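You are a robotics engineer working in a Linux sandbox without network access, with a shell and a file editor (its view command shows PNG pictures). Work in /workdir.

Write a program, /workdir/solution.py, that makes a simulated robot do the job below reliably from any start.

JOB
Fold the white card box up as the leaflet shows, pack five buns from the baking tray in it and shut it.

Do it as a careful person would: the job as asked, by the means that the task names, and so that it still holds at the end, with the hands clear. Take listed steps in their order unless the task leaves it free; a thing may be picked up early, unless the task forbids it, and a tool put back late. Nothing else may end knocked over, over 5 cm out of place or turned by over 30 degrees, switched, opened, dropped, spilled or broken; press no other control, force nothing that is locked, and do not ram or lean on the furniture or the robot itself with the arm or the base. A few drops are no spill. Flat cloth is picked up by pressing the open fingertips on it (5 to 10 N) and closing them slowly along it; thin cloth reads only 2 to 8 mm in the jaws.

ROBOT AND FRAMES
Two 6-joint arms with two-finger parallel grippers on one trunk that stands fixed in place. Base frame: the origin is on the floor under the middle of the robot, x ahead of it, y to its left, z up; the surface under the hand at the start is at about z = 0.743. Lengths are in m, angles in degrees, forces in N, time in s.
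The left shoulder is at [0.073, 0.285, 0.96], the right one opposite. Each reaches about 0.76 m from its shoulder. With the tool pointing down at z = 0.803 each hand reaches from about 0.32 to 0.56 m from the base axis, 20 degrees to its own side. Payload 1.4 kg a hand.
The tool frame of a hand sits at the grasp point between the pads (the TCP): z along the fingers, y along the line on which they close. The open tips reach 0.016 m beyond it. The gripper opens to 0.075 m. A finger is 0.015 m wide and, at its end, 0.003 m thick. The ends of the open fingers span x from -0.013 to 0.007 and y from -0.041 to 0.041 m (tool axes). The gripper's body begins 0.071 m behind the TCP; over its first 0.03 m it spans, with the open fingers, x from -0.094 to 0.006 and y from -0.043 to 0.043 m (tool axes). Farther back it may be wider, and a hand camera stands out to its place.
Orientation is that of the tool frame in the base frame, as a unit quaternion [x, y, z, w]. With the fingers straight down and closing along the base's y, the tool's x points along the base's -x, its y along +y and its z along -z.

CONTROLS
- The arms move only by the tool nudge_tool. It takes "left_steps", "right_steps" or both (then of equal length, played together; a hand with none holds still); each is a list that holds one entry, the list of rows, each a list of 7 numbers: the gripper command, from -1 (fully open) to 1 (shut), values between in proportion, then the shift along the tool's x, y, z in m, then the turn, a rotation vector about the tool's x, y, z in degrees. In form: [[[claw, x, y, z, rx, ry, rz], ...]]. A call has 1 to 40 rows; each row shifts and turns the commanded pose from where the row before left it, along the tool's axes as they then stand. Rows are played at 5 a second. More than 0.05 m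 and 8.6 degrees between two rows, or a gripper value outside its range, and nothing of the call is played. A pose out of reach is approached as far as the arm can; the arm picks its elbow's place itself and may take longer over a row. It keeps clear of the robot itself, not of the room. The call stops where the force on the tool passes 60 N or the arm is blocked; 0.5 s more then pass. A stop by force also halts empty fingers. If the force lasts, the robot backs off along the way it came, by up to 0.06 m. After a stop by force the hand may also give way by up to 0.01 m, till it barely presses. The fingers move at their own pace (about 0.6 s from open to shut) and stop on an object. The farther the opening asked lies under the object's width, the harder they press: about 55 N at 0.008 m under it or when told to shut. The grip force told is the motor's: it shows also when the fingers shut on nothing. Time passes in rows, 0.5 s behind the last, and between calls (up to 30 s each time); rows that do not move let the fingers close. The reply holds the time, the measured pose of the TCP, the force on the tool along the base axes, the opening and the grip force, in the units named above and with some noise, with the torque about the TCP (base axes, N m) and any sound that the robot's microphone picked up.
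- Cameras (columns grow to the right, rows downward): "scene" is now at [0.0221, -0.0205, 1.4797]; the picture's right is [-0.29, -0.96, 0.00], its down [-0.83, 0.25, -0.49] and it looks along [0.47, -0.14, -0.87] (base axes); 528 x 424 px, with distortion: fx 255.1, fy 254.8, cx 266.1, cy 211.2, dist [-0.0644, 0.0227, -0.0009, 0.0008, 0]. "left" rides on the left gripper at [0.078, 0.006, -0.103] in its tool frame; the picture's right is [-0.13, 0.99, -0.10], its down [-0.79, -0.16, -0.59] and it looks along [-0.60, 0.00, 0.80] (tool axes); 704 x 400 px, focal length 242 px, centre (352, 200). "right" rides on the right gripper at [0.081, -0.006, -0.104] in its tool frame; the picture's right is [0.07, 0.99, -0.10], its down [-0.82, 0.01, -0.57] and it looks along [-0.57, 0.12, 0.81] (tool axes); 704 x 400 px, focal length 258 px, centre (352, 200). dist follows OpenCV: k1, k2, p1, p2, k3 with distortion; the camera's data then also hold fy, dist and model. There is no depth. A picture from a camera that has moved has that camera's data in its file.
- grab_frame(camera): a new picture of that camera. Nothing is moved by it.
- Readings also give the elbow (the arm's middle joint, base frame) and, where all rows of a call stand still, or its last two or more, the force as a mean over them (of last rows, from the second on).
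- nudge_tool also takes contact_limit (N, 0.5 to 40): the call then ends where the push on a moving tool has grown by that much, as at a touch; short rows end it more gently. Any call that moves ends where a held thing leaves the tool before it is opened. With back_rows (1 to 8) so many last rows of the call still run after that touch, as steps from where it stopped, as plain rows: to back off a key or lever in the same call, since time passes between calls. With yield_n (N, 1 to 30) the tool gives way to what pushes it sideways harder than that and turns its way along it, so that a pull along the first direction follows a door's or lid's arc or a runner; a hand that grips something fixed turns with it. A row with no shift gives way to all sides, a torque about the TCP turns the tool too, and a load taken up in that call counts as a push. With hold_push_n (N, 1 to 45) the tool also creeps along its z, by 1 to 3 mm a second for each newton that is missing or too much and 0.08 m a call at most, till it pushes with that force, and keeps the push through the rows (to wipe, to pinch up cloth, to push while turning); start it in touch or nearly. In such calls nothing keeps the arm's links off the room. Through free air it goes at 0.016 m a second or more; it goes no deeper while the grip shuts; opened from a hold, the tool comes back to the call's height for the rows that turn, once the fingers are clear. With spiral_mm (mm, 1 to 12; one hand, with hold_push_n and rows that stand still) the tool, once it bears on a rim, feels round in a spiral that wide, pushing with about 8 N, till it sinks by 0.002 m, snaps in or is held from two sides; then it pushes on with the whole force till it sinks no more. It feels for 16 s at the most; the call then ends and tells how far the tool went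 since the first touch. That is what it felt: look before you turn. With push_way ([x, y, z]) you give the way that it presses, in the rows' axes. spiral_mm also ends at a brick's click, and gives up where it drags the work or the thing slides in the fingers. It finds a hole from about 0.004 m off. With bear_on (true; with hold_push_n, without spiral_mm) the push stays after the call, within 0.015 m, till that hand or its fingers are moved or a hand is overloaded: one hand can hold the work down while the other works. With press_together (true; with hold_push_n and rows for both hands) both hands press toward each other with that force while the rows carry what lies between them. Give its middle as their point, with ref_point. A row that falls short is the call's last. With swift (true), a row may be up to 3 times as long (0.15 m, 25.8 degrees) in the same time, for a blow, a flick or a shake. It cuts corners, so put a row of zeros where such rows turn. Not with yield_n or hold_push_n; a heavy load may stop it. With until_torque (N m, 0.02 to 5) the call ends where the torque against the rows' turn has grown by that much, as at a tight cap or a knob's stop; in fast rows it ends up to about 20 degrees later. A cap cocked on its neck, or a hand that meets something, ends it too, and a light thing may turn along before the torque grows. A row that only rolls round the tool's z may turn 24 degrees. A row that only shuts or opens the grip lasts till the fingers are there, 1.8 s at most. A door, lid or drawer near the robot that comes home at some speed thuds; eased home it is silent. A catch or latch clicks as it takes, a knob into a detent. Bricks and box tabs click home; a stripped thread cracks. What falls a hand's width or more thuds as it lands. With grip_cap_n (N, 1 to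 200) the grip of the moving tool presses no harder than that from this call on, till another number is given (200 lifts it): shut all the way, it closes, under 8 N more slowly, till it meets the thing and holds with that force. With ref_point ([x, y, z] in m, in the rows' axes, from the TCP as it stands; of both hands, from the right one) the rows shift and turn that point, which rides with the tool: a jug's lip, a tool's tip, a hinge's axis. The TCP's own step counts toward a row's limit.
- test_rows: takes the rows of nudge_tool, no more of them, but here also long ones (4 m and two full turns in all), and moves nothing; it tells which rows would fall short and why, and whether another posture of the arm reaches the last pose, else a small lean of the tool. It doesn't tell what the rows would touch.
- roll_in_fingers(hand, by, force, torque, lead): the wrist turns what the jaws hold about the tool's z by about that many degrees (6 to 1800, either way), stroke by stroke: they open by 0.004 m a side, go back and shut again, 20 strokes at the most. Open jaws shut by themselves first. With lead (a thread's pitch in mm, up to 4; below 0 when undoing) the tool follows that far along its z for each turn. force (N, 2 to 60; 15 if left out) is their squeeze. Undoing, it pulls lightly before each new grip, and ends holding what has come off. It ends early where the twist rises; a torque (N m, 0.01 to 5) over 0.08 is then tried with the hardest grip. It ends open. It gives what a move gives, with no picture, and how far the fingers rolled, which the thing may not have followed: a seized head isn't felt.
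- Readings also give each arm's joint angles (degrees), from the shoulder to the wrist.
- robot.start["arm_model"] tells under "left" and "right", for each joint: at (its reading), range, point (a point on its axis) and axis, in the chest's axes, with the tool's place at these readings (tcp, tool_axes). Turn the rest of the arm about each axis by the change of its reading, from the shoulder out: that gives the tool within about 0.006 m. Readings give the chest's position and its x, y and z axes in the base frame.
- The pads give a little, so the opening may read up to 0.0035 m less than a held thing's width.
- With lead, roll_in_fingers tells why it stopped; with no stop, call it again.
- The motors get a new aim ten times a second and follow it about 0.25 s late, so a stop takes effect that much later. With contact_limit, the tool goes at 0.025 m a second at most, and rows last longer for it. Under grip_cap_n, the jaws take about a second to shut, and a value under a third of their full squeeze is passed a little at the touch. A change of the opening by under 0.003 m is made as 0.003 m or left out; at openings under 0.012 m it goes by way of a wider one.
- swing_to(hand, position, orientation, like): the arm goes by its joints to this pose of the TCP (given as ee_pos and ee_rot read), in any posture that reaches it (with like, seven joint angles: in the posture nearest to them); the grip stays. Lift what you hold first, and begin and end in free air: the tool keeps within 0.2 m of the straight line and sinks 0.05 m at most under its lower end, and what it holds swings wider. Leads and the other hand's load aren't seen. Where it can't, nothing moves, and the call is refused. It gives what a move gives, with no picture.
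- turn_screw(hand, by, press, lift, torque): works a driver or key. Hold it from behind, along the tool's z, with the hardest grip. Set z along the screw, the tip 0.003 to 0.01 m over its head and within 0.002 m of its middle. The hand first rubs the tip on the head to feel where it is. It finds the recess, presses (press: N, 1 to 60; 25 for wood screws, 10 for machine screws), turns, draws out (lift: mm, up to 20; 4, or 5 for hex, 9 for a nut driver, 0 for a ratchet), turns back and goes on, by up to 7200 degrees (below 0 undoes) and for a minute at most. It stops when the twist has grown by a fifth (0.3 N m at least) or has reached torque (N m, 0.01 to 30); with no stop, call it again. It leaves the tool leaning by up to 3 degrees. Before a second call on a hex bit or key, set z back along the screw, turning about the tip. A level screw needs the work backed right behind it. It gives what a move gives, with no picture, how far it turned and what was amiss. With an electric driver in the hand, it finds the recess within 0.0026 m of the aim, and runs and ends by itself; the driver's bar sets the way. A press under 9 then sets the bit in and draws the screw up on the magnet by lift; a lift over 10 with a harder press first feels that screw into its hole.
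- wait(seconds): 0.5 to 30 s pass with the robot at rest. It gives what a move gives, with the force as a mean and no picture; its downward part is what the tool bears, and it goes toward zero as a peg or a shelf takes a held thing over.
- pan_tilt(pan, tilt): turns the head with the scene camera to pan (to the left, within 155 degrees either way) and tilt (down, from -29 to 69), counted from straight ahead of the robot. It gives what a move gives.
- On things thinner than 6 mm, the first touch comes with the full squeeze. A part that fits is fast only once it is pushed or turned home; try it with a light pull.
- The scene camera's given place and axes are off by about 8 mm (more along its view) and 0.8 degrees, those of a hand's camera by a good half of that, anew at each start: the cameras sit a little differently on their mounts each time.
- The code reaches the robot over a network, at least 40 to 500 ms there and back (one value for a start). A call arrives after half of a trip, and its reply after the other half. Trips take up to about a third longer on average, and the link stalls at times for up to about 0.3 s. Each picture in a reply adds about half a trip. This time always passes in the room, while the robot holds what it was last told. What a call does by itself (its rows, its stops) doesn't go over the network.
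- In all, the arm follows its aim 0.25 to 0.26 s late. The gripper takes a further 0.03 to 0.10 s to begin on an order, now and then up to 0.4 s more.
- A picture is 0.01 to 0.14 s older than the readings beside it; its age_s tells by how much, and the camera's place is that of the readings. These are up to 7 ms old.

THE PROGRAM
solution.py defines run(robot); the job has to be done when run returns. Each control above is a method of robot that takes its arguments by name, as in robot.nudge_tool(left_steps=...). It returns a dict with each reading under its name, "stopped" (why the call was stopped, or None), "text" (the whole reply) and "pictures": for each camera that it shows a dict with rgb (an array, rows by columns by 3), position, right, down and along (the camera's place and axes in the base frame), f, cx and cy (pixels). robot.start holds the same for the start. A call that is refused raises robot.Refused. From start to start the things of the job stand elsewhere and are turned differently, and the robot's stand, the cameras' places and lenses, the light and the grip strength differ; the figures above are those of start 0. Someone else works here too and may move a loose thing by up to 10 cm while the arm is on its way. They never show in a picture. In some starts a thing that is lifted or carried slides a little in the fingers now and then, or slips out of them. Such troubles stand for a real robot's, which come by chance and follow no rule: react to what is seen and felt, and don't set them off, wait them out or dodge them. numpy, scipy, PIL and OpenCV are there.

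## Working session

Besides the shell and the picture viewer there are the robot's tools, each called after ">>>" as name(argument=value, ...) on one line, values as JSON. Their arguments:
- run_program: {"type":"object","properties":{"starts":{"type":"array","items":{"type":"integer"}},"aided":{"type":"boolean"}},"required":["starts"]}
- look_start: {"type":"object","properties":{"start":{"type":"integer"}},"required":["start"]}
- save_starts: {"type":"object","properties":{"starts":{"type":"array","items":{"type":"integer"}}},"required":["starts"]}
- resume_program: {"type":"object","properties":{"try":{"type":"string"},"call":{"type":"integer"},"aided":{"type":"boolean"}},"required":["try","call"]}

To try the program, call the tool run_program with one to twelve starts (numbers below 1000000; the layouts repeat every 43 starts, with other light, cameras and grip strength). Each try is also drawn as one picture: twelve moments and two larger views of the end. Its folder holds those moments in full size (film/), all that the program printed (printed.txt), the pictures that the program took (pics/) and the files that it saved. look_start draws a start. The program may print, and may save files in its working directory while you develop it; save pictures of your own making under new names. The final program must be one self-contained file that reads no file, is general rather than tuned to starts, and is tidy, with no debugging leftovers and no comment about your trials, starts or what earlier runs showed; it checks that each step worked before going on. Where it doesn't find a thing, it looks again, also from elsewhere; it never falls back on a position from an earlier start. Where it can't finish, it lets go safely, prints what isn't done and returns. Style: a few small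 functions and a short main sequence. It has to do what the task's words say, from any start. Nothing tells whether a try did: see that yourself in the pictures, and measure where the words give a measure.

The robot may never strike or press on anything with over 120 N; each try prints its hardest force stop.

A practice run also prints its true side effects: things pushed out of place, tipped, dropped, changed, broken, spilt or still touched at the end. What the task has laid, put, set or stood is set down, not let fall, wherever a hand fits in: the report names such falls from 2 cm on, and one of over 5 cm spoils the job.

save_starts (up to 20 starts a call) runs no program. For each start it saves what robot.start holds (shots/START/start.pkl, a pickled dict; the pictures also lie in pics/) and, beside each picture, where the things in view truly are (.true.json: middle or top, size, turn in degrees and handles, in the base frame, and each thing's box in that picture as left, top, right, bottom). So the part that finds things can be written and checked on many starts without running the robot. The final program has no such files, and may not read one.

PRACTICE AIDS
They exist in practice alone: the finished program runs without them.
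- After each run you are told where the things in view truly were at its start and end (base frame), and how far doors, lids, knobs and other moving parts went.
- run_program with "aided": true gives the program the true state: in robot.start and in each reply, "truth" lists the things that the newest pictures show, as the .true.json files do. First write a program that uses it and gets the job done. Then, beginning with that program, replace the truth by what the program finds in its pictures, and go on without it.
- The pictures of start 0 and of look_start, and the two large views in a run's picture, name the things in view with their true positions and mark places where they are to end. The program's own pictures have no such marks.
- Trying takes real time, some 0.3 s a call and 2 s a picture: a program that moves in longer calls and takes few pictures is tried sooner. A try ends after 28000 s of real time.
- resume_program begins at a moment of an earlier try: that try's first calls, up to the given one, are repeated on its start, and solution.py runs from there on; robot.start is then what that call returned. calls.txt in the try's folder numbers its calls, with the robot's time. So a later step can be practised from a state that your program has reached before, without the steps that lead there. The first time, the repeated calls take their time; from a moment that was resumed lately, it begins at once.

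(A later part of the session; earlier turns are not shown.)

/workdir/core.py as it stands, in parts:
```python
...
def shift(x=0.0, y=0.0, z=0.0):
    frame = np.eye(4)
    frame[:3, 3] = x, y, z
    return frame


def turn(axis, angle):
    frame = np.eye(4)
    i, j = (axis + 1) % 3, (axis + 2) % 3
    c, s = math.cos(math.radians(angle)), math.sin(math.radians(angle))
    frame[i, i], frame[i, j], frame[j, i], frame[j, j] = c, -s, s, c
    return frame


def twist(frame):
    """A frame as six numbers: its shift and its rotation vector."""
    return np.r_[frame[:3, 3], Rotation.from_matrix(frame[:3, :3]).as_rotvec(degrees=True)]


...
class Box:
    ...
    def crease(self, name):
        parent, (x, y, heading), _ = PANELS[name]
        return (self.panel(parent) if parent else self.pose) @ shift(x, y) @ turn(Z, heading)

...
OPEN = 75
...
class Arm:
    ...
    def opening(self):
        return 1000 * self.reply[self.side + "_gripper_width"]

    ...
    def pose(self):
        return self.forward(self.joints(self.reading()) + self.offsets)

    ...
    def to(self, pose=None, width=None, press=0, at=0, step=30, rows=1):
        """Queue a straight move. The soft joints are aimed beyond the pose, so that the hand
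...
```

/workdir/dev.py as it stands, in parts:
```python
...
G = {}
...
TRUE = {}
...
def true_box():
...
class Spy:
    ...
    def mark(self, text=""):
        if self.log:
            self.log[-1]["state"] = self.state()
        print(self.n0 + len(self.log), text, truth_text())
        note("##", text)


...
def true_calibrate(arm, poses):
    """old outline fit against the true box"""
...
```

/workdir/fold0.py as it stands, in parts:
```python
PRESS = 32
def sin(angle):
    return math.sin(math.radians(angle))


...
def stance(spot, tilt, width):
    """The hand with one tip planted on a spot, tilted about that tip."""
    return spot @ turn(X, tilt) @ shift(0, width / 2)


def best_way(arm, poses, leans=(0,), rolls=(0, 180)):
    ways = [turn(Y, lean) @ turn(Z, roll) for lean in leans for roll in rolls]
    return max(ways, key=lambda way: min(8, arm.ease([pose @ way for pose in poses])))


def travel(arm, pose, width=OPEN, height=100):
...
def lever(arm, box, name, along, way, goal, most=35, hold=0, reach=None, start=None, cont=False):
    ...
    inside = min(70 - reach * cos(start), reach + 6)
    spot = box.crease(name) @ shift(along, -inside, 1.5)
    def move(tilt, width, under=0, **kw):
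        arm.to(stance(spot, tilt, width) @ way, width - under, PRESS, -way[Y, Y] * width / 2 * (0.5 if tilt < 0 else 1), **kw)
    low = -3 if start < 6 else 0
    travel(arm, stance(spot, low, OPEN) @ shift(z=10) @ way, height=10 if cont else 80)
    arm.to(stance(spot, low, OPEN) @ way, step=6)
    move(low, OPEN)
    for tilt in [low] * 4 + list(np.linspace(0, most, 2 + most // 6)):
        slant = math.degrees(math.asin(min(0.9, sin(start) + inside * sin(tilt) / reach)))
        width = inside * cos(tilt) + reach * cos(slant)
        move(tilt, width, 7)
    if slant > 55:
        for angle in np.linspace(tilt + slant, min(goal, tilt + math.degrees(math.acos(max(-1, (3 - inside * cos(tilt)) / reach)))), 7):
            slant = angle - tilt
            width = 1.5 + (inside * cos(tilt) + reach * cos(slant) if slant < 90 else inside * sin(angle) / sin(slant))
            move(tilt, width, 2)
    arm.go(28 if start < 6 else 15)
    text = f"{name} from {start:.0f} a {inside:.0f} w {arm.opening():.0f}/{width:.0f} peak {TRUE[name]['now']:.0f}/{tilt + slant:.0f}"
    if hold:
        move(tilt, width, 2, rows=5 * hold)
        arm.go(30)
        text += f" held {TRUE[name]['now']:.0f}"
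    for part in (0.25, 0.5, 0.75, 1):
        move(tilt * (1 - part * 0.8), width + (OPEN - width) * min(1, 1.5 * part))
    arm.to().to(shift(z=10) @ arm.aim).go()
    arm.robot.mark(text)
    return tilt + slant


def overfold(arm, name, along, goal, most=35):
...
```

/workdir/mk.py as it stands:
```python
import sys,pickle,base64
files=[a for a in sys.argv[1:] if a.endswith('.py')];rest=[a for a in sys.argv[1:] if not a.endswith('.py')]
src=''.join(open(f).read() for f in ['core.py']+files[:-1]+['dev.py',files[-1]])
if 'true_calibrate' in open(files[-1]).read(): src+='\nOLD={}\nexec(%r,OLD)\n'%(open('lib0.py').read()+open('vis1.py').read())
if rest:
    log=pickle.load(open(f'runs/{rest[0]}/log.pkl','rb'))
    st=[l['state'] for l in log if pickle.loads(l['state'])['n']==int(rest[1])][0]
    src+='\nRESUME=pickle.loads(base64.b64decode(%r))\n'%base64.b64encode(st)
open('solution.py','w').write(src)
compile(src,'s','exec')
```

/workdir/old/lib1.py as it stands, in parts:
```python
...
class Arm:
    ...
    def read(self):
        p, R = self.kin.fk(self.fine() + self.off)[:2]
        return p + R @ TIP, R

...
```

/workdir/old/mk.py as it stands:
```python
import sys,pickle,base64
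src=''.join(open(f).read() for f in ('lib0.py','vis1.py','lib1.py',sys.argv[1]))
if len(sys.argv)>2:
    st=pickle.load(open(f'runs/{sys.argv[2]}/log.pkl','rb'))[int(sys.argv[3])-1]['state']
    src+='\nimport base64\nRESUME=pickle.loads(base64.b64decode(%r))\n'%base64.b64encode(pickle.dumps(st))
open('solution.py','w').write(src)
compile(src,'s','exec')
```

>>> run_program(starts=[3,7], aided=true)

```text
start 3: the program ran to its end; ended at 16 s after 6 calls; force stops 0; side effects: bun box is still touched; picture: runs/016_start3/film.png
truly, at the start (base frame, m): white card box middle [0.416, 0.176, 0.737], turned -8.0 degrees; bun middle [0.55, -0.148, 0.752], turned -165.0 degrees; bun middle [0.525, -0.236, 0.752], turned -57.0 degrees; bun middle [0.385, -0.113, 0.752], turned 35.0 degrees; bun middle [0.375, -0.187, 0.752], turned -65.0 degrees; bun middle [0.455, -0.175, 0.752], turned -95.0 degrees; white card box left front ear middle [0.284, 0.071, 0.737], turned to -0.0 degrees (shut 90.0, open 0.0); white card box left side middle [0.301, 0.192, 0.737], turned to 0.0 degrees (shut 90.0, open 0.0); white card box front wall middle [0.399, 0.056, 0.737], turned to -0.0 degrees (shut 90.0, open 0.0); white card box wall top middle [0.395, 0.028, 0.737], turned to -0.0 degrees (shut 90.0, open 0.0); white card box inner wall middle [0.391, 0.001, 0.737], turned to 0.0 degrees (shut 90.0, open 0.0); white card box left back ear middle [0.318, 0.311, 0.737], turned to 0.0 degrees (shut 90.0, open 0.0); white card box right front ear middle [0.514, 0.038, 0.737], turned to -0.0 degrees (shut 90.0, open 0.0); white card box back wall middle [0.433, 0.296, 0.737], turned to -0.0 degrees (shut 90.0, open 0.0); white card box right side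 middle [0.531, 0.159, 0.737], turned to 0.0 degrees (shut 90.0, open 0.0); baking tray middle [0.468, -0.168, 0.741], turned 68.0 degrees
truly, at the end (base frame, m): white card box middle [0.411, 0.179, 0.737], turned -8.0 degrees; bun middle [0.55, -0.148, 0.752], turned -165.0 degrees; white card box inside top [0.411, 0.18, 0.739], turned -8.0 degrees; bun middle [0.525, -0.236, 0.752], turned -57.0 degrees; bun middle [0.385, -0.113, 0.752], turned 35.0 degrees; bun middle [0.375, -0.187, 0.752], turned -65.0 degrees; bun middle [0.455, -0.175, 0.752], turned -95.0 degrees; white card box right side middle [0.526, 0.162, 0.74], turned to 6.6 degrees (shut 90.0, open 0.0); white card box right back ear middle [0.543, 0.282, 0.74], turned to 0.0 degrees (shut 90.0, open 0.0); white card box back wall middle [0.428, 0.299, 0.737], turned to 0.0 degrees (shut 90.0, open 0.0); white card box right front ear middle [0.509, 0.041, 0.74], turned to 0.0 degrees (shut 90.0, open 0.0); white card box front wall middle [0.394, 0.059, 0.737], turned to 0.1 degrees (shut 90.0, open 0.0); white card box wall top middle [0.39, 0.031, 0.737], turned to -0.0 degrees (shut 90.0, open 0.0); white card box left side middle [0.296, 0.195, 0.737], turned to 0.0 degrees (shut 90.0, open 0.0); white card box right lid wing middle [0.55, 0.402, 0.737], turned to 0.0 degrees (shut 90.0, open 0.0); white card box left back ear middle [0.313, 0.314, 0.737], turned to 0.0 degrees (shut 90.0, open 0.0)
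truly, parts that move: white card box left front ear turns from 90 (shut) to 0 (open) degrees: -0 at the start, -0 to -0 on the way, -0 at the end; white card box left side turns from 90 (shut) to 0 (open) degrees: 0 at the start, 0 to 0 on the way, 0 at the end; white card box front wall turns from 90 (shut) to 0 (open) degrees: -0 at the start, -0 to 0.1 on the way, 0.1 at the end; white card box wall top turns from 90 (shut) to 0 (open) degrees: -0 at the start, -0 to -0 on the way, -0 at the end; white card box inner wall turns from 90 (shut) to 0 (open) degrees: 0 at the start, 0 to 0 on the way, 0 at the end; white card box left back ear turns from 90 (shut) to 0 (open) degrees: 0 at the start, 0 to 0 on the way, 0 at the end; white card box right front ear turns from 90 (shut) to 0 (open) degrees: -0 at the start, -0 to -0 on the way, 0 at the end; white card box back wall turns from 90 (shut) to 0 (open) degrees: -0 at the start, -0 to -0 on the way, 0 at the end
Traceback (most recent call last):
  File "solution.py", line 366, in run
    main(spy, G["left"], G["right"])
    ~~~~^^^^^^^^^^^^^^^^^^^^^^^^^^^^
  File "solution.py", line 398, in main
    way = overfold(L, "right side", -30, 125, 45)
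  File "solution.py", line 268, in overfold
    if lever(arm, box, name, along, way, goal, most if box.angles[name] < 50 else 22, cont=k) > goal - 3:
       ~~~~~^^^^^^^^^^^^^^^^^^^^^^^^^^^^^^^^^^^^^^^^^^^^^^^^^^^^^^^^^^^^^^^^^^^^^^^^^^^^^^^^^
  File "solution.py", line 249, in lever
    arm.go(28 if start < 6 else 15)
    ~~~~~~^^^^^^^^^^^^^^^^^^^^^^^^^
  File "solution.py", line 194, in go
    raise Failed(f"the {self.side} arm was stopped on its way")
<run_path>.Failed: the left arm was stopped on its way

start 7: the program ran to its end; ended at 16 s after 6 calls; force stops 0; side effects: bun box is still touched; picture: runs/016_start7/film.png
truly, at the start (base frame, m): white card box middle [0.414, 0.245, 0.733], turned -1.0 degrees; bun middle [0.472, -0.262, 0.748], turned 77.0 degrees; white card box inside top [0.414, 0.246, 0.734], turned -1.0 degrees; bun middle [0.467, -0.172, 0.748], turned -101.0 degrees; bun middle [0.406, -0.224, 0.748], turned 42.0 degrees; bun middle [0.528, -0.089, 0.748], turned -33.0 degrees; bun middle [0.431, -0.041, 0.748], turned 81.0 degrees; white card box front wall middle [0.412, 0.123, 0.733], turned to -0.0 degrees (shut 90.0, open 0.0); white card box left front ear middle [0.296, 0.124, 0.733], turned to -0.0 degrees (shut 90.0, open 0.0); white card box wall top middle [0.412, 0.096, 0.733], turned to -0.0 degrees (shut 90.0, open 0.0); baking tray middle [0.461, -0.153, 0.736], turned -12.0 degrees; white card box inner wall middle [0.412, 0.068, 0.733], turned to 0.0 degrees (shut 90.0, open 0.0); white card box left side middle [0.297, 0.246, 0.733], turned to 0.0 degrees (shut 90.0, open 0.0); white card box right front ear middle [0.528, 0.121, 0.733], turned to -0.0 degrees (shut 90.0, open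 0.0); white card box right side middle [0.53, 0.243, 0.733], turned to 0.0 degrees (shut 90.0, open 0.0); white card box back wall middle [0.415, 0.366, 0.733], turned to -0.0 degrees (shut 90.0, open 0.0)
truly, at the end (base frame, m): white card box middle [0.413, 0.245, 0.733], turned -1.0 degrees; bun middle [0.472, -0.262, 0.748], turned 77.0 degrees; white card box inside top [0.413, 0.247, 0.734], turned -1.0 degrees; bun middle [0.467, -0.172, 0.748], turned -101.0 degrees; bun middle [0.406, -0.224, 0.748], turned 42.0 degrees; bun middle [0.528, -0.089, 0.748], turned -33.0 degrees; bun middle [0.431, -0.041, 0.748], turned 81.0 degrees; white card box right side middle [0.53, 0.244, 0.733], turned to 0.1 degrees (shut 90.0, open 0.0); white card box right back ear middle [0.531, 0.364, 0.733], turned to 0.0 degrees (shut 90.0, open 0.0); white card box back wall middle [0.415, 0.366, 0.733], turned to 0.0 degrees (shut 90.0, open 0.0); white card box right front ear middle [0.528, 0.121, 0.733], turned to 0.1 degrees (shut 90.0, open 0.0); white card box front wall middle [0.412, 0.124, 0.733], turned to 0.1 degrees (shut 90.0, open 0.0); white card box wall top middle [0.412, 0.096, 0.733], turned to -0.0 degrees (shut 90.0, open 0.0); white card box left side middle [0.297, 0.246, 0.733], turned to 0.0 degrees (shut 90.0, open 0.0); white card box right lid wing middle [0.523, 0.484, 0.733], turned to 0.0 degrees (shut 90.0, open 0.0); white card box left back ear middle [0.299, 0.367, 0.733], turned to 0.0 degrees (shut 90.0, open 0.0)
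truly, parts that move: white card box front wall turns from 90 (shut) to 0 (open) degrees: -0 at the start, -0 to 0.1 on the way, 0.1 at the end; white card box left front ear turns from 90 (shut) to 0 (open) degrees: -0 at the start, -0 to -0 on the way, -0 at the end; white card box wall top turns from 90 (shut) to 0 (open) degrees: -0 at the start, -0 to -0 on the way, -0 at the end; white card box inner wall turns from 90 (shut) to 0 (open) degrees: 0 at the start, 0 to 0 on the way, 0 at the end; white card box left side turns from 90 (shut) to 0 (open) degrees: 0 at the start, 0 to 0 on the way, 0 at the end; white card box right front ear turns from 90 (shut) to 0 (open) degrees: -0 at the start, -0 to 0.1 on the way, 0.1 at the end; white card box right side turns from 90 (shut) to 0 (open) degrees: 0 at the start, 0 to 0.1 on the way, 0.1 at the end; white card box back wall turns from 90 (shut) to 0 (open) degrees: -0 at the start, -0 to -0 on the way, 0 at the end
Traceback (most recent call last):
  File "solution.py", line 366, in run
    main(spy, G["left"], G["right"])
    ~~~~^^^^^^^^^^^^^^^^^^^^^^^^^^^^
  File "solution.py", line 398, in main
    way = overfold(L, "right side", -30, 125, 45)
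  File "solution.py", line 268, in overfold
    if lever(arm, box, name, along, way, goal, most if box.angles[name] < 50 else 22, cont=k) > goal - 3:
       ~~~~~^^^^^^^^^^^^^^^^^^^^^^^^^^^^^^^^^^^^^^^^^^^^^^^^^^^^^^^^^^^^^^^^^^^^^^^^^^^^^^^^^
  File "solution.py", line 249, in lever
    arm.go(28 if start < 6 else 15)
    ~~~~~~^^^^^^^^^^^^^^^^^^^^^^^^^
  File "solution.py", line 194, in go
    raise Failed(f"the {self.side} arm was stopped on its way")
<run_path>.Failed: the left arm was stopped on its way
```

```bash
cd /workdir && tail -n2 runs/016_start*/notes.txt
```

```text
==> runs/016_start3/notes.txt <==
offsets [ 0.2 -2.1  2.7 -2.8 -0.2 -0.6] 4.984208121609105
6 16s l [101  32  31] err [ 3  4  8  0 -2  1] w 54.6/55 | box 411 179 737 -8 Rs7 stops so far: 1 stopped in row 33 (left hand): the arm was blocked (hand on something outside); the commanded pose is now the measured one

==> runs/016_start7/notes.txt <==
offsets [-0.5 -1.2  1.4 -1.4 -1.7 -0. ] 3.511433949732892
6 16s l [98 32 29] err [ 4  1  6  0 -1  0] w 56.6/55 | box 413 245 733 -1 stops so far: 1 stopped in row 33 (left hand): the arm was blocked (hand on something outside); the commanded pose is now the measured one
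```

```bash
cd /workdir && cat > e9.py <<'E'


def main(robot, L, R):
    G["box"] = box = true_box()
    R.to(shift(300, -450, 950)).go()
    true_calibrate(L, [box.pose @ shift(-30, 30, 90) @ turn(Z, -20), box.pose @ shift(70, 150, 110) @ turn(Z, -90)])
    def bite(name="right side", t0=-2.5, grip=14, F=30, share=0.8, lean=0, roll=0, inside=20, under=15, most=3.5):
        G["box"] = box = true_box()
        spot = box.crease(name) @ shift(-30, -inside, 1.5)
        way = turn(Y, lean) @ turn(Z, roll)
        A = -way[1, 1] / 2
        travel(L, stance(spot, t0, OPEN) @ shift(z=8) @ way, height=8)
        L.to(stance(spot, t0, OPEN) @ way, step=6).to(press=F, at=A * OPEN * share)
        w = inside + 49.5
        out = []
        def go():
            L.go(grip)
            e = twist(inv(box.crease(name)) @ L.pose())
            out.append(f"w{L.opening():.1f} g{L.reply['left_grasp_force']:.0f} t{e[3]:.1f} z{e[2]:.1f} a{TRUE[name]['now']:.1f}")
        L.to(stance(spot, t0, w) @ way, w - under, F, A * w * share, rows=3)
        go()
        for tilt in (0, most):
            L.to(stance(spot, tilt, w) @ way, w - under, F, A * w)
        go()
        L.to(shift(0.05) @ L.aim, press=F, at=A * w, rows=3)
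        go()
        L.to(stance(spot, 0, OPEN) @ way, OPEN, F, A * w, rows=2).to().to(shift(z=8) @ L.aim).go()
        return " | ".join(out) + f" rest {TRUE[name]['now']:.1f}"
    for kw in ({}, dict(grip=9), dict(grip=20), dict(grip=28), dict(share=0.4), dict(share=1, t0=-1), dict(F=40, grip=20), dict(lean=12), dict(lean=-12), dict(F=15, grip=9)):
        try:
            print(kw, bite(**kw))
        except Failed as e:
            print(kw, e)
            L.queue = []
            L.aim = L.pose()
E
python3 mk.py fold0.py e9.py
```

```text
(no output)
```

>>> run_program(starts=[7,15], aided=true)

```text
start 7: the program ran to its end; ended at 85 s after 45 calls; force stops 0; side effects: the hand isn't clear of bun box; picture: runs/017_start7/film.png
truly, at the start (base frame, m): white card box middle [0.414, 0.245, 0.733], turned -1.0 degrees; bun middle [0.472, -0.262, 0.748], turned 77.0 degrees; white card box inside top [0.414, 0.246, 0.734], turned -1.0 degrees; bun middle [0.467, -0.172, 0.748], turned -101.0 degrees; bun middle [0.406, -0.224, 0.748], turned 42.0 degrees; bun middle [0.528, -0.089, 0.748], turned -33.0 degrees; bun middle [0.431, -0.041, 0.748], turned 81.0 degrees; white card box front wall middle [0.412, 0.123, 0.733], turned to -0.0 degrees (shut 90.0, open 0.0); white card box left front ear middle [0.296, 0.124, 0.733], turned to -0.0 degrees (shut 90.0, open 0.0); white card box wall top middle [0.412, 0.096, 0.733], turned to -0.0 degrees (shut 90.0, open 0.0); baking tray middle [0.461, -0.153, 0.736], turned -12.0 degrees; white card box inner wall middle [0.412, 0.068, 0.733], turned to 0.0 degrees (shut 90.0, open 0.0); white card box left side middle [0.297, 0.246, 0.733], turned to 0.0 degrees (shut 90.0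, open 0.0); white card box right front ear middle [0.528, 0.121, 0.733], turned to -0.0 degrees (shut 90.0, open 0.0); white card box right side middle [0.53, 0.243, 0.733], turned to 0.0 degrees (shut 90.0, open 0.0); white card box back wall middle [0.415, 0.366, 0.733], turned to -0.0 degrees (shut 90.0, open 0.0)
truly, at the end (base frame, m): white card box middle [0.428, 0.244, 0.733], turned 0.0 degrees; bun middle [0.472, -0.262, 0.748], turned 77.0 degrees; white card box inside top [0.428, 0.245, 0.734], turned 0.0 degrees; bun middle [0.467, -0.172, 0.748], turned -101.0 degrees; bun middle [0.406, -0.224, 0.748], turned 42.0 degrees; bun middle [0.528, -0.089, 0.748], turned -33.0 degrees; bun middle [0.431, -0.041, 0.748], turned 81.0 degrees; white card box right side middle [0.544, 0.243, 0.733], turned to 0.1 degrees (shut 90.0, open 0.0); white card box right back ear middle [0.545, 0.364, 0.733], turned to 0.0 degrees (shut 90.0, open 0.0); white card box back wall middle [0.429, 0.365, 0.733], turned to 0.0 degrees (shut 90.0, open 0.0); white card box right front ear middle [0.543, 0.12, 0.733], turned to 0.1 degrees (shut 90.0, open 0.0); white card box front wall middle [0.427, 0.122, 0.733], turned to 0.1 degrees (shut 90.0, open 0.0); white card box right lid wing middle [0.536, 0.484, 0.733], turned to 0.0 degrees (shut 90.0, open 0.0); white card box wall top middle [0.427, 0.094, 0.733], turned to -0.0 degrees (shut 90.0, open 0.0); white card box left side middle [0.312, 0.244, 0.733], turned to 0.0 degrees (shut 90.0, open 0.0); white card box lid middle [0.429, 0.481, 0.733], turned to -0.0 degrees (shut 90.0, open 0.0)
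truly, parts that move: white card box front wall turns from 90 (shut) to 0 (open) degrees: -0 at the start, -0 to 0.1 on the way, 0.1 at the end; white card box left front ear turns from 90 (shut) to 0 (open) degrees: -0 at the start, -0 to -0 on the way, -0 at the end; white card box wall top turns from 90 (shut) to 0 (open) degrees: -0 at the start, -0 to -0 on the way, -0 at the end; white card box inner wall turns from 90 (shut) to 0 (open) degrees: 0 at the start, 0 to 0 on the way, 0 at the end; white card box left side turns from 90 (shut) to 0 (open) degrees: 0 at the start, 0 to 0 on the way, 0 at the end; white card box right front ear turns from 90 (shut) to 0 (open) degrees: -0 at the start, -0 to 0.1 on the way, 0.1 at the end; white card box right side turns from 90 (shut) to 0 (open) degrees: 0 at the start, 0 to 8.8 on the way, 0.1 at the end; white card box back wall turns from 90 (shut) to 0 (open) degrees: -0 at the start, -0 to 0.1 on the way, 0 at the end
{} w66.0 g10 t-2.1 z-1.5 a0.4 | w65.8 g9 t3.7 z2.1 a8.5 | w65.8 g9 t3.7 z2.1 a8.5 rest 0.1
{'grip': 9} w67.2 g12 t-2.1 z-1.5 a0.3 | w66.7 g10 t3.2 z1.7 a8.0 | w66.7 g10 t3.2 z1.7 a8.0 rest 0.0
{'grip': 20} w68.1 g19 t-2.1 z-1.1 a-0.0 | w67.6 g17 t3.1 z1.7 a7.9 | w67.6 g16 t3.3 z1.8 a8.2 rest 0.0
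{'grip': 28} w68.1 g25 t-2.3 z-1.5 a0.1 | w67.6 g25 t3.6 z2.0 a8.6 | w67.6 g25 t3.6 z2.0 a8.5 rest 0.0
{'share': 0.4} w68.5 g12 t-2.2 z-2.0 a0.3 | w68.3 g10 t3.1 z1.9 a7.9 | w68.3 g10 t3.1 z1.9 a7.9 rest 0.0
{'share': 1, 't0': -1} w71.3 g12 t-1.2 z-1.1 a0.4 | w71.3 g10 t2.3 z1.3 a5.8 | w71.3 g10 t2.3 z1.2 a5.8 rest 0.5
{'F': 40, 'grip': 20} w68.1 g18 t-2.8 z-7.3 a0.7 | w67.9 g17 t2.7 z-3.6 a8.8 | w67.6 g16 t2.7 z-3.7 a8.8 rest 0.0
{'lean': 12} w69.9 g9 t-1.9 z-0.7 a0.1 | w69.5 g13 t3.2 z2.3 a7.2 | w69.5 g14 t3.2 z2.3 a7.2 rest 0.2
{'lean': -12} w67.4 g8 t-1.9 z-0.5 a0.2 | w66.9 g13 t3.7 z2.7 a8.3 | w66.9 g13 t3.5 z2.4 a8.3 rest -0.0
{'F': 15, 'grip': 9} w66.7 g11 t-1.8 z1.6 a-0.0 | w66.2 g10 t3.6 z5.2 a7.6 | w66.2 g9 t3.6 z5.1 a7.6 rest 0.1

start 15: the program ran to its end; ended at 85 s after 45 calls; force stops 0; side effects: the hand isn't clear of bun box; picture: runs/017_start15/film.png
truly, at the start (base frame, m): white card box middle [0.338, 0.195, 0.743], turned 2.0 degrees; bun middle [0.478, -0.184, 0.758], turned 86.0 degrees; white card box inside top [0.338, 0.197, 0.745], turned 2.0 degrees; bun middle [0.458, -0.096, 0.758], turned -69.0 degrees; bun middle [0.32, -0.247, 0.758], turned 6.0 degrees; bun middle [0.366, -0.184, 0.758], turned -72.0 degrees; bun middle [0.303, -0.16, 0.758], turned 94.0 degrees; white card box left front ear middle [0.228, 0.068, 0.743], turned to -0.0 degrees (shut 90.0, open 0.0); white card box front wall middle [0.343, 0.074, 0.743], turned to -0.0 degrees (shut 90.0, open 0.0); white card box wall top middle [0.345, 0.046, 0.743], turned to -0.0 degrees (shut 90.0, open 0.0); baking tray middle [0.383, -0.169, 0.747], turned -68.0 degrees; white card box inner wall middle [0.346, 0.019, 0.743], turned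 to 0.0 degrees (shut 90.0, open 0.0); white card box left side middle [0.222, 0.19, 0.743], turned to 0.0 degrees (shut 90.0, open 0.0); white card box right front ear middle [0.459, 0.078, 0.743], turned to -0.0 degrees (shut 90.0, open 0.0); white card box right side middle [0.454, 0.2, 0.743], turned to 0.0 degrees (shut 90.0, open 0.0); white card box left back ear middle [0.217, 0.311, 0.743], turned to 0.0 degrees (shut 90.0, open 0.0)
truly, at the end (base frame, m): white card box middle [0.353, 0.196, 0.744], turned 2.0 degrees; bun middle [0.478, -0.184, 0.758], turned 86.0 degrees; white card box inside top [0.353, 0.197, 0.745], turned 2.0 degrees; bun middle [0.458, -0.096, 0.758], turned -69.0 degrees; bun middle [0.32, -0.247, 0.758], turned 6.0 degrees; bun middle [0.366, -0.184, 0.758], turned -72.0 degrees; bun middle [0.303, -0.16, 0.758], turned 94.0 degrees; white card box right side middle [0.469, 0.2, 0.744], turned to 0.0 degrees (shut 90.0, open 0.0); white card box right back ear middle [0.464, 0.321, 0.744], turned to 0.1 degrees (shut 90.0, open 0.0); white card box back wall middle [0.348, 0.317, 0.744], turned to 0.0 degrees (shut 90.0, open 0.0); white card box right front ear middle [0.474, 0.078, 0.744], turned to 0.0 degrees (shut 90.0, open 0.0); white card box front wall middle [0.358, 0.075, 0.744], turned to 0.1 degrees (shut 90.0, open 0.0); white card box right lid wing middle [0.45, 0.44, 0.744], turned to 0.0 degrees (shut 90.0, open 0.0); white card box wall top middle [0.359, 0.047, 0.744], turned to -0.0 degrees (shut 90.0, open 0.0); white card box left side middle [0.237, 0.191, 0.744], turned to 0.1 degrees (shut 90.0, open 0.0); white card box lid middle [0.344, 0.433, 0.744], turned to -0.0 degrees (shut 90.0, open 0.0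)
truly, parts that move: white card box left front ear turns from 90 (shut) to 0 (open) degrees: -0 at the start, -0 to -0 on the way, -0 at the end; white card box front wall turns from 90 (shut) to 0 (open) degrees: -0 at the start, -0 to 0.1 on the way, 0.1 at the end; white card box wall top turns from 90 (shut) to 0 (open) degrees: -0 at the start, -0 to -0 on the way, -0 at the end; white card box inner wall turns from 90 (shut) to 0 (open) degrees: 0 at the start, 0 to 0 on the way, 0 at the end; white card box left side turns from 90 (shut) to 0 (open) degrees: 0 at the start, 0 to 0.1 on the way, 0.1 at the end; white card box right front ear turns from 90 (shut) to 0 (open) degrees: -0 at the start, -0 to -0 on the way, 0 at the end; white card box right side turns from 90 (shut) to 0 (open) degrees: 0 at the start, 0 to 8.8 on the way, 0 at the end; white card box left back ear turns from 90 (shut) to 0 (open) degrees: 0 at the start, 0 to 0 on the way, 0 at the end
{} w66.7 g16 t-2.3 z-1.6 a0.1 | w66.4 g15 t2.9 z1.1 a7.8 | w66.4 g15 t2.9 z1.1 a7.8 rest 0.1
{'grip': 9} w67.8 g11 t-2.1 z-1.4 a0.2 | w67.5 g9 t2.9 z1.2 a7.8 | w67.5 g10 t2.9 z1.2 a7.8 rest 0.1
{'grip': 20} w67.2 g17 t-1.9 z-1.8 a0.4 | w67.0 g17 t3.2 z0.7 a8.2 | w67.0 g16 t3.2 z0.7 a8.2 rest 0.0
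{'grip': 28} w67.5 g23 t-2.3 z-2.2 a0.1 | w58.3 g13 t3.9 z0.8 a7.8 | w58.1 g23 t3.8 z0.9 a7.9 rest 0.1
{'share': 0.4} w65.6 g13 t-2.4 z-3.2 a0.1 | w65.6 g11 t3.3 z0.4 a8.0 | w65.6 g11 t3.3 z0.3 a8.1 rest 0.0
{'share': 1, 't0': -1} w68.0 g12 t-0.8 z-1.1 a0.1 | w56.7 g0 t2.4 z0.5 a0.9 | w53.7 g0 t2.3 z0.3 a0.9 rest 0.9
{'F': 40, 'grip': 20} w67.2 g17 t-3.2 z-7.7 a0.7 | w66.7 g18 t2.6 z-4.3 a8.8 | w66.7 g17 t2.6 z-4.3 a8.8 rest -0.0
{'lean': 12} w68.0 g11 t-1.7 z-1.1 a0.1 | w67.8 g9 t3.6 z1.6 a7.2 | w67.8 g9 t3.6 z1.6 a7.3 rest 0.3
{'lean': -12} w68.9 g16 t-1.9 z-1.6 a0.6 | w68.6 g15 t3.2 z1.2 a8.3 | w68.6 g14 t3.2 z1.2 a8.3 rest 0.0
{'F': 15, 'grip': 9} w64.5 g8 t-1.9 z-0.1 a0.4 | w64.0 g7 t3.8 z3.5 a8.2 | w64.0 g7 t3.8 z3.4 a8.2 rest 0.0
```

```bash
cd /workdir && python3 - <<'E'
s=open('fold0.py').read()
s=s.replace('width - under, PRESS, -way','width - under, min(28, 3500 / (30 + 240 * abs(sin(tilt)))), -way').replace('(0.5 if tilt < 0 else 1)','(0.75 if tilt < 0 else 1)')
s=s.replace('move(tilt, width, 7)','move(tilt, width, 15)').replace('[low] * 4','[low] * 5').replace('arm.go(28 if start < 6 else 15)','arm.go(12)')
open('fold0.py','w').write(s)
E
python3 mk.py fold0.py e10.py
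```

```text
(no output)
```

>>> run_program(starts=[3,7], aided=true)

```text
start 3: the program ran to its end; ended at 96 s after 22 calls; force stops 0; side effects: bun box is still touched; picture: runs/018_start3/film.png
truly, at the start (base frame, m): white card box middle [0.416, 0.176, 0.737], turned -8.0 degrees; bun middle [0.55, -0.148, 0.752], turned -165.0 degrees; bun middle [0.525, -0.236, 0.752], turned -57.0 degrees; bun middle [0.385, -0.113, 0.752], turned 35.0 degrees; bun middle [0.375, -0.187, 0.752], turned -65.0 degrees; bun middle [0.455, -0.175, 0.752], turned -95.0 degrees; white card box left front ear middle [0.284, 0.071, 0.737], turned to -0.0 degrees (shut 90.0, open 0.0); white card box left side middle [0.301, 0.192, 0.737], turned to 0.0 degrees (shut 90.0, open 0.0); white card box front wall middle [0.399, 0.056, 0.737], turned to -0.0 degrees (shut 90.0, open 0.0); white card box wall top middle [0.395, 0.028, 0.737], turned to -0.0 degrees (shut 90.0, open 0.0); white card box inner wall middle [0.391, 0.001, 0.737], turned to 0.0 degrees (shut 90.0, open 0.0); white card box left back ear middle [0.318, 0.311, 0.737], turned to 0.0 degrees (shut 90.0, open 0.0); white card box right front ear middle [0.514, 0.038, 0.737], turned to -0.0 degrees (shut 90.0, open 0.0); white card box back wall middle [0.433, 0.296, 0.737], turned to -0.0 degrees (shut 90.0, open 0.0); white card box right side middle [0.531, 0.159, 0.737], turned to 0.0 degrees (shut 90.0, open 0.0); baking tray middle [0.468, -0.168, 0.741], turned 68.0 degrees
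truly, at the end (base frame, m): white card box middle [0.369, 0.193, 0.737], turned -12.0 degrees; bun middle [0.55, -0.148, 0.752], turned -165.0 degrees; white card box inside top [0.369, 0.194, 0.739], turned -12.0 degrees; bun middle [0.525, -0.236, 0.752], turned -57.0 degrees; bun middle [0.385, -0.113, 0.752], turned 35.0 degrees; bun middle [0.375, -0.187, 0.752], turned -65.0 degrees; bun middle [0.455, -0.175, 0.752], turned -95.0 degrees; white card box left side middle [0.255, 0.217, 0.737], turned to 0.0 degrees (shut 90.0, open 0.0); white card box back wall middle [0.395, 0.311, 0.737], turned to 0.0 degrees (shut 90.0, open 0.0); white card box left front ear middle [0.23, 0.098, 0.737], turned to 0.1 degrees (shut 90.0, open 0.0); white card box front wall middle [0.343, 0.074, 0.737], turned to 0.1 degrees (shut 90.0, open 0.0); white card box right side middle [0.462, 0.172, 0.761], turned to 80.9 degrees (shut 90.0, open 0.0); white card box left lid wing middle [0.316, 0.45, 0.737], turned to 0.0 degrees (shut 90.0, open 0.0); white card box wall top middle [0.337, 0.047, 0.737], turned to -0.0 degrees (shut 90.0, open 0.0); white card box right back ear middle [0.487, 0.291, 0.761], turned to 1.1 degrees (shut 90.0, open 0.0); white card box lid middle [0.419, 0.425, 0.737], turned to -0.0 degrees (shut 90.0, open 0.0)
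truly, parts that move: white card box left front ear turns from 90 (shut) to 0 (open) degrees: -0 at the start, -0 to 0.1 on the way, 0.1 at the end; white card box left side turns from 90 (shut) to 0 (open) degrees: 0 at the start, 0 to 0 on the way, 0 at the end; white card box front wall turns from 90 (shut) to 0 (open) degrees: -0 at the start, -0 to 0.1 on the way, 0.1 at the end; white card box wall top turns from 90 (shut) to 0 (open) degrees: -0 at the start, -0 to -0 on the way, -0 at the end; white card box inner wall turns from 90 (shut) to 0 (open) degrees: 0 at the start, 0 to 0 on the way, -0 at the end; white card box left back ear turns from 90 (shut) to 0 (open) degrees: 0 at the start, 0 to 0.1 on the way, 0.1 at the end; white card box right front ear turns from 90 (shut) to 0 (open) degrees: -0 at the start, -14 to 0.9 on the way, 0.9 at the end; white card box back wall turns from 90 (shut) to 0 (open) degrees: -0 at the start, -0 to 0.1 on the way, 0 at the end
7 right side from 0 a 20 w 47/62 peak 6/62 box 419 178 737 -8 Rs6
9 right side from 6 a 21 w 47/60 peak 53/68 box 401 182 737 -10 Rs28
11 right side from 28 a 26 w 43/29 peak 70/125 box 377 189 737 -11 Rs38
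15 right side from 38 a 31 w 29/28 peak 118/125 held 129 box 379 189 737 -11 Rs76
17 right side from 76 a 56 w 40/25 peak 137/165 box 380 190 737 -11 Rs78
20 right side from 78 a 56 w 43/25 peak 135/165 held 141 box 369 193 737 -12 Rs81
Traceback (most recent call last):
  File "solution.py", line 366, in run
    main(spy, G["left"], G["right"])
    ~~~~^^^^^^^^^^^^^^^^^^^^^^^^^^^^
  File "solution.py", line 402, in main
    overfold(L, "left side", 30, 165, 32)
    ~~~~~~~~^^^^^^^^^^^^^^^^^^^^^^^^^^^^^
  File "solution.py", line 268, in overfold
    if lever(arm, box, name, along, way, goal, most if box.angles[name] < 50 else 22, cont=k) > goal - 3:
       ~~~~~^^^^^^^^^^^^^^^^^^^^^^^^^^^^^^^^^^^^^^^^^^^^^^^^^^^^^^^^^^^^^^^^^^^^^^^^^^^^^^^^^
  File "solution.py", line 249, in lever
    arm.go(12)
    ~~~~~~^^^^
  File "solution.py", line 194, in go
    raise Failed(f"the {self.side} arm was stopped on its way")
<run_path>.Failed: the left arm was stopped on its way

start 7: the program ran to its end; ended at 150 s after 37 calls; force stops 0; side effects: none; picture: runs/018_start7/film.png
truly, at the start (base frame, m): white card box middle [0.414, 0.245, 0.733], turned -1.0 degrees; bun middle [0.472, -0.262, 0.748], turned 77.0 degrees; white card box inside top [0.414, 0.246, 0.734], turned -1.0 degrees; bun middle [0.467, -0.172, 0.748], turned -101.0 degrees; bun middle [0.406, -0.224, 0.748], turned 42.0 degrees; bun middle [0.528, -0.089, 0.748], turned -33.0 degrees; bun middle [0.431, -0.041, 0.748], turned 81.0 degrees; white card box front wall middle [0.412, 0.123, 0.733], turned to -0.0 degrees (shut 90.0, open 0.0); white card box left front ear middle [0.296, 0.124, 0.733], turned to -0.0 degrees (shut 90.0, open 0.0); white card box wall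 top middle [0.412, 0.096, 0.733], turned to -0.0 degrees (shut 90.0, open 0.0); baking tray middle [0.461, -0.153, 0.736], turned -12.0 degrees; white card box inner wall middle [0.412, 0.068, 0.733], turned to 0.0 degrees (shut 90.0, open 0.0); white card box left side middle [0.297, 0.246, 0.733], turned to 0.0 degrees (shut 90.0, open 0.0); white card box right front ear middle [0.528, 0.121, 0.733], turned to -0.0 degrees (shut 90.0, open 0.0); white card box right side middle [0.53, 0.243, 0.733], turned to 0.0 degrees (shut 90.0, open 0.0); white card box back wall middle [0.415, 0.366, 0.733], turned to -0.0 degrees (shut 90.0, open 0.0)
truly, at the end (base frame, m): white card box middle [0.392, 0.251, 0.733], turned -3.0 degrees; bun middle [0.472, -0.262, 0.748], turned 77.0 degrees; white card box inside top [0.392, 0.252, 0.734], turned -3.0 degrees; bun middle [0.467, -0.172, 0.748], turned -101.0 degrees; bun middle [0.406, -0.224, 0.748], turned 42.0 degrees; bun middle [0.528, -0.089, 0.748], turned -33.0 degrees; bun middle [0.431, -0.041, 0.748], turned 81.0 degrees; white card box right side middle [0.486, 0.246, 0.757], turned to 83.1 degrees (shut 90.0, open 0.0); white card box right back ear middle [0.493, 0.367, 0.757], turned to -1.9 degrees (shut 90.0, open 0.0); white card box back wall middle [0.397, 0.372, 0.733], turned to -0.0 degrees (shut 90.0, open 0.0); white card box left side middle [0.276, 0.256, 0.733], turned to 0.0 degrees (shut 90.0, open 0.0); white card box right front ear middle [0.482, 0.124, 0.757], turned to -1.7 degrees (shut 90.0, open 0.0); white card box front wall middle [0.386, 0.129, 0.733], turned to 0.0 degrees (shut 90.0, open 0.0); white card box left back ear middle [0.281, 0.376, 0.733], turned to 0.1 degrees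 (shut 90.0, open 0.0); white card box wall top middle [0.385, 0.102, 0.733], turned to -0.0 degrees (shut 90.0, open 0.0); white card box left front ear middle [0.27, 0.134, 0.733], turned to 0.0 degrees (shut 90.0, open 0.0)
truly, parts that move: white card box front wall turns from 90 (shut) to 0 (open) degrees: -0 at the start, -0 to 0.2 on the way, 0 at the end; white card box left front ear turns from 90 (shut) to 0 (open) degrees: -0 at the start, -0 to -0 on the way, 0 at the end; white card box wall top turns from 90 (shut) to 0 (open) degrees: -0 at the start, -0 to -0 on the way, -0 at the end; white card box inner wall turns from 90 (shut) to 0 (open) degrees: 0 at the start, 0 to 0 on the way, -0 at the end; white card box left side turns from 90 (shut) to 0 (open) degrees: 0 at the start, 0 to 0 on the way, 0 at the end; white card box right front ear turns from 90 (shut) to 0 (open) degrees: -0 at the start, -16.6 to 0.1 on the way, -1.7 at the end; white card box right side turns from 90 (shut) to 0 (open) degrees: 0 at the start, 0 to 144.2 on the way, 83.1 at the end; white card box back wall turns from 90 (shut) to 0 (open) degrees: -0 at the start, -0 to 0.1 on the way, -0 at the end
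7 right side from 0 a 20 w 48/62 peak 25/62 box 408 245 733 -1 Rs25
9 right side from 25 a 25 w 51/48 peak 87/97 box 404 245 733 -1 Rs43
11 right side from 43 a 34 w 31/34 peak 130/125 box 403 246 733 -2 Rs66
15 right side from 66 a 49 w 44/43 peak 135/125 held 136 box 402 246 733 -2 Rs81
17 right side from 81 a 56 w 47/25 peak 137/165 box 402 246 733 -2 Rs82
20 right side from 82 a 56 w 47/25 peak 137/165 held 144 box 403 247 733 -2 Rs84 RF-2 RB-2
23 left side from 0 a 20 w 50/66 peak 0/45 box 400 247 733 -2 Rs83 RF?-2 RB-2
25 left side from 0 a 20 w 49/66 peak 0/45 box 398 248 733 -2 Rs83 RF?-2 RB-2
27 left side from 0 a 20 w 50/66 peak 0/45 box 397 248 733 -2 Rs83 RF?-2 RB-2
29 left side from 0 a 20 w 51/66 peak 0/45 box 396 249 733 -2 Rs83 RF?-2 RB-2
31 left side from 0 a 20 w 51/66 peak 0/45 box 394 250 733 -3 Rs83 RF?-2 RB-2
33 left side from 0 a 20 w 50/66 peak 0/45 box 393 250 733 -3 Rs83 RF?-2 RB-2
35 left side from 0 a 20 w 50/66 peak 0/45 box 392 251 733 -3 Rs83 RF?-2 RB-2
37  box 392 251 733 -3 Rs83 RF-2 RB-2
```

```bash
cd /workdir && python3 - <<'E'
s=open('fold0.py').read()
s=s.replace('move(tilt, width, 15)','move(tilt, width, width - 36)').replace('arm.go(12)','arm.go(11)')
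s=s.replace('''    for tilt in [low] * 5 + list''','''    move(low, 70, 34, rows=3)
    arm.go(11)
    w0 = arm.opening()
    for tilt in list''').replace('w {arm.opening():.0f}/','w {w0:.0f} {arm.opening():.0f}/')
s=s.replace('''        move(tilt, width, 2, rows=5 * hold)
        arm.go(30)
''','''        arm.robot.wait(seconds=hold)
''')
open('fold0.py','w').write(s)
E
cat > e10.py <<'E'


def main(robot, L, R):
    G["box"] = box = true_box()
    R.to(shift(300, -450, 950)).go()
    true_calibrate(L, [box.pose @ shift(70, 150, 110) @ turn(Z, -90), box.pose @ shift(-30, 30, 110) @ turn(Z, -20)])
    way = overfold(L, "left side", 30, 130, 32)
    for hold in (2, 4, 8, 16, 30, 30):
        lever(L, true_box(), "left side", 30, way, 125, 22, cont=1, hold=hold)
    way = overfold(L, "right side", -30, 130, 35)
    lever(L, true_box(), "right side", -30, way, 130, 22, cont=1, hold=30)
    travel(L, box.pose @ shift(0, 30, 130) @ turn(Z, -25)).go()
    robot.grab_frame(camera="left")
    robot.mark()
    for name, s in (("right back ear", 1), ("left front ear", 1)):
        G["box"] = box = true_box()
        at = lambda a: box.crease(name) @ turn(X, a) @ shift(s * 25, 35) @ turn(Y, 90 * s) @ turn(Z, 90)
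        way = best_way(L, [at(0), at(45), at(90)])
        travel(L, at(0) @ way, 30).to(width=0, rows=3).go(30)
        for a in (30, 60, 90):
            L.to(at(a - 15) @ way).to(at(a) @ way).go(30)
            robot.mark(f"ear {a}")
        L.to(at(60) @ way).to(width=30, rows=2).to(shift(z=50) @ L.aim).go()
        robot.mark()
E
python3 mk.py fold0.py e10.py
```

```text
(no output)
```

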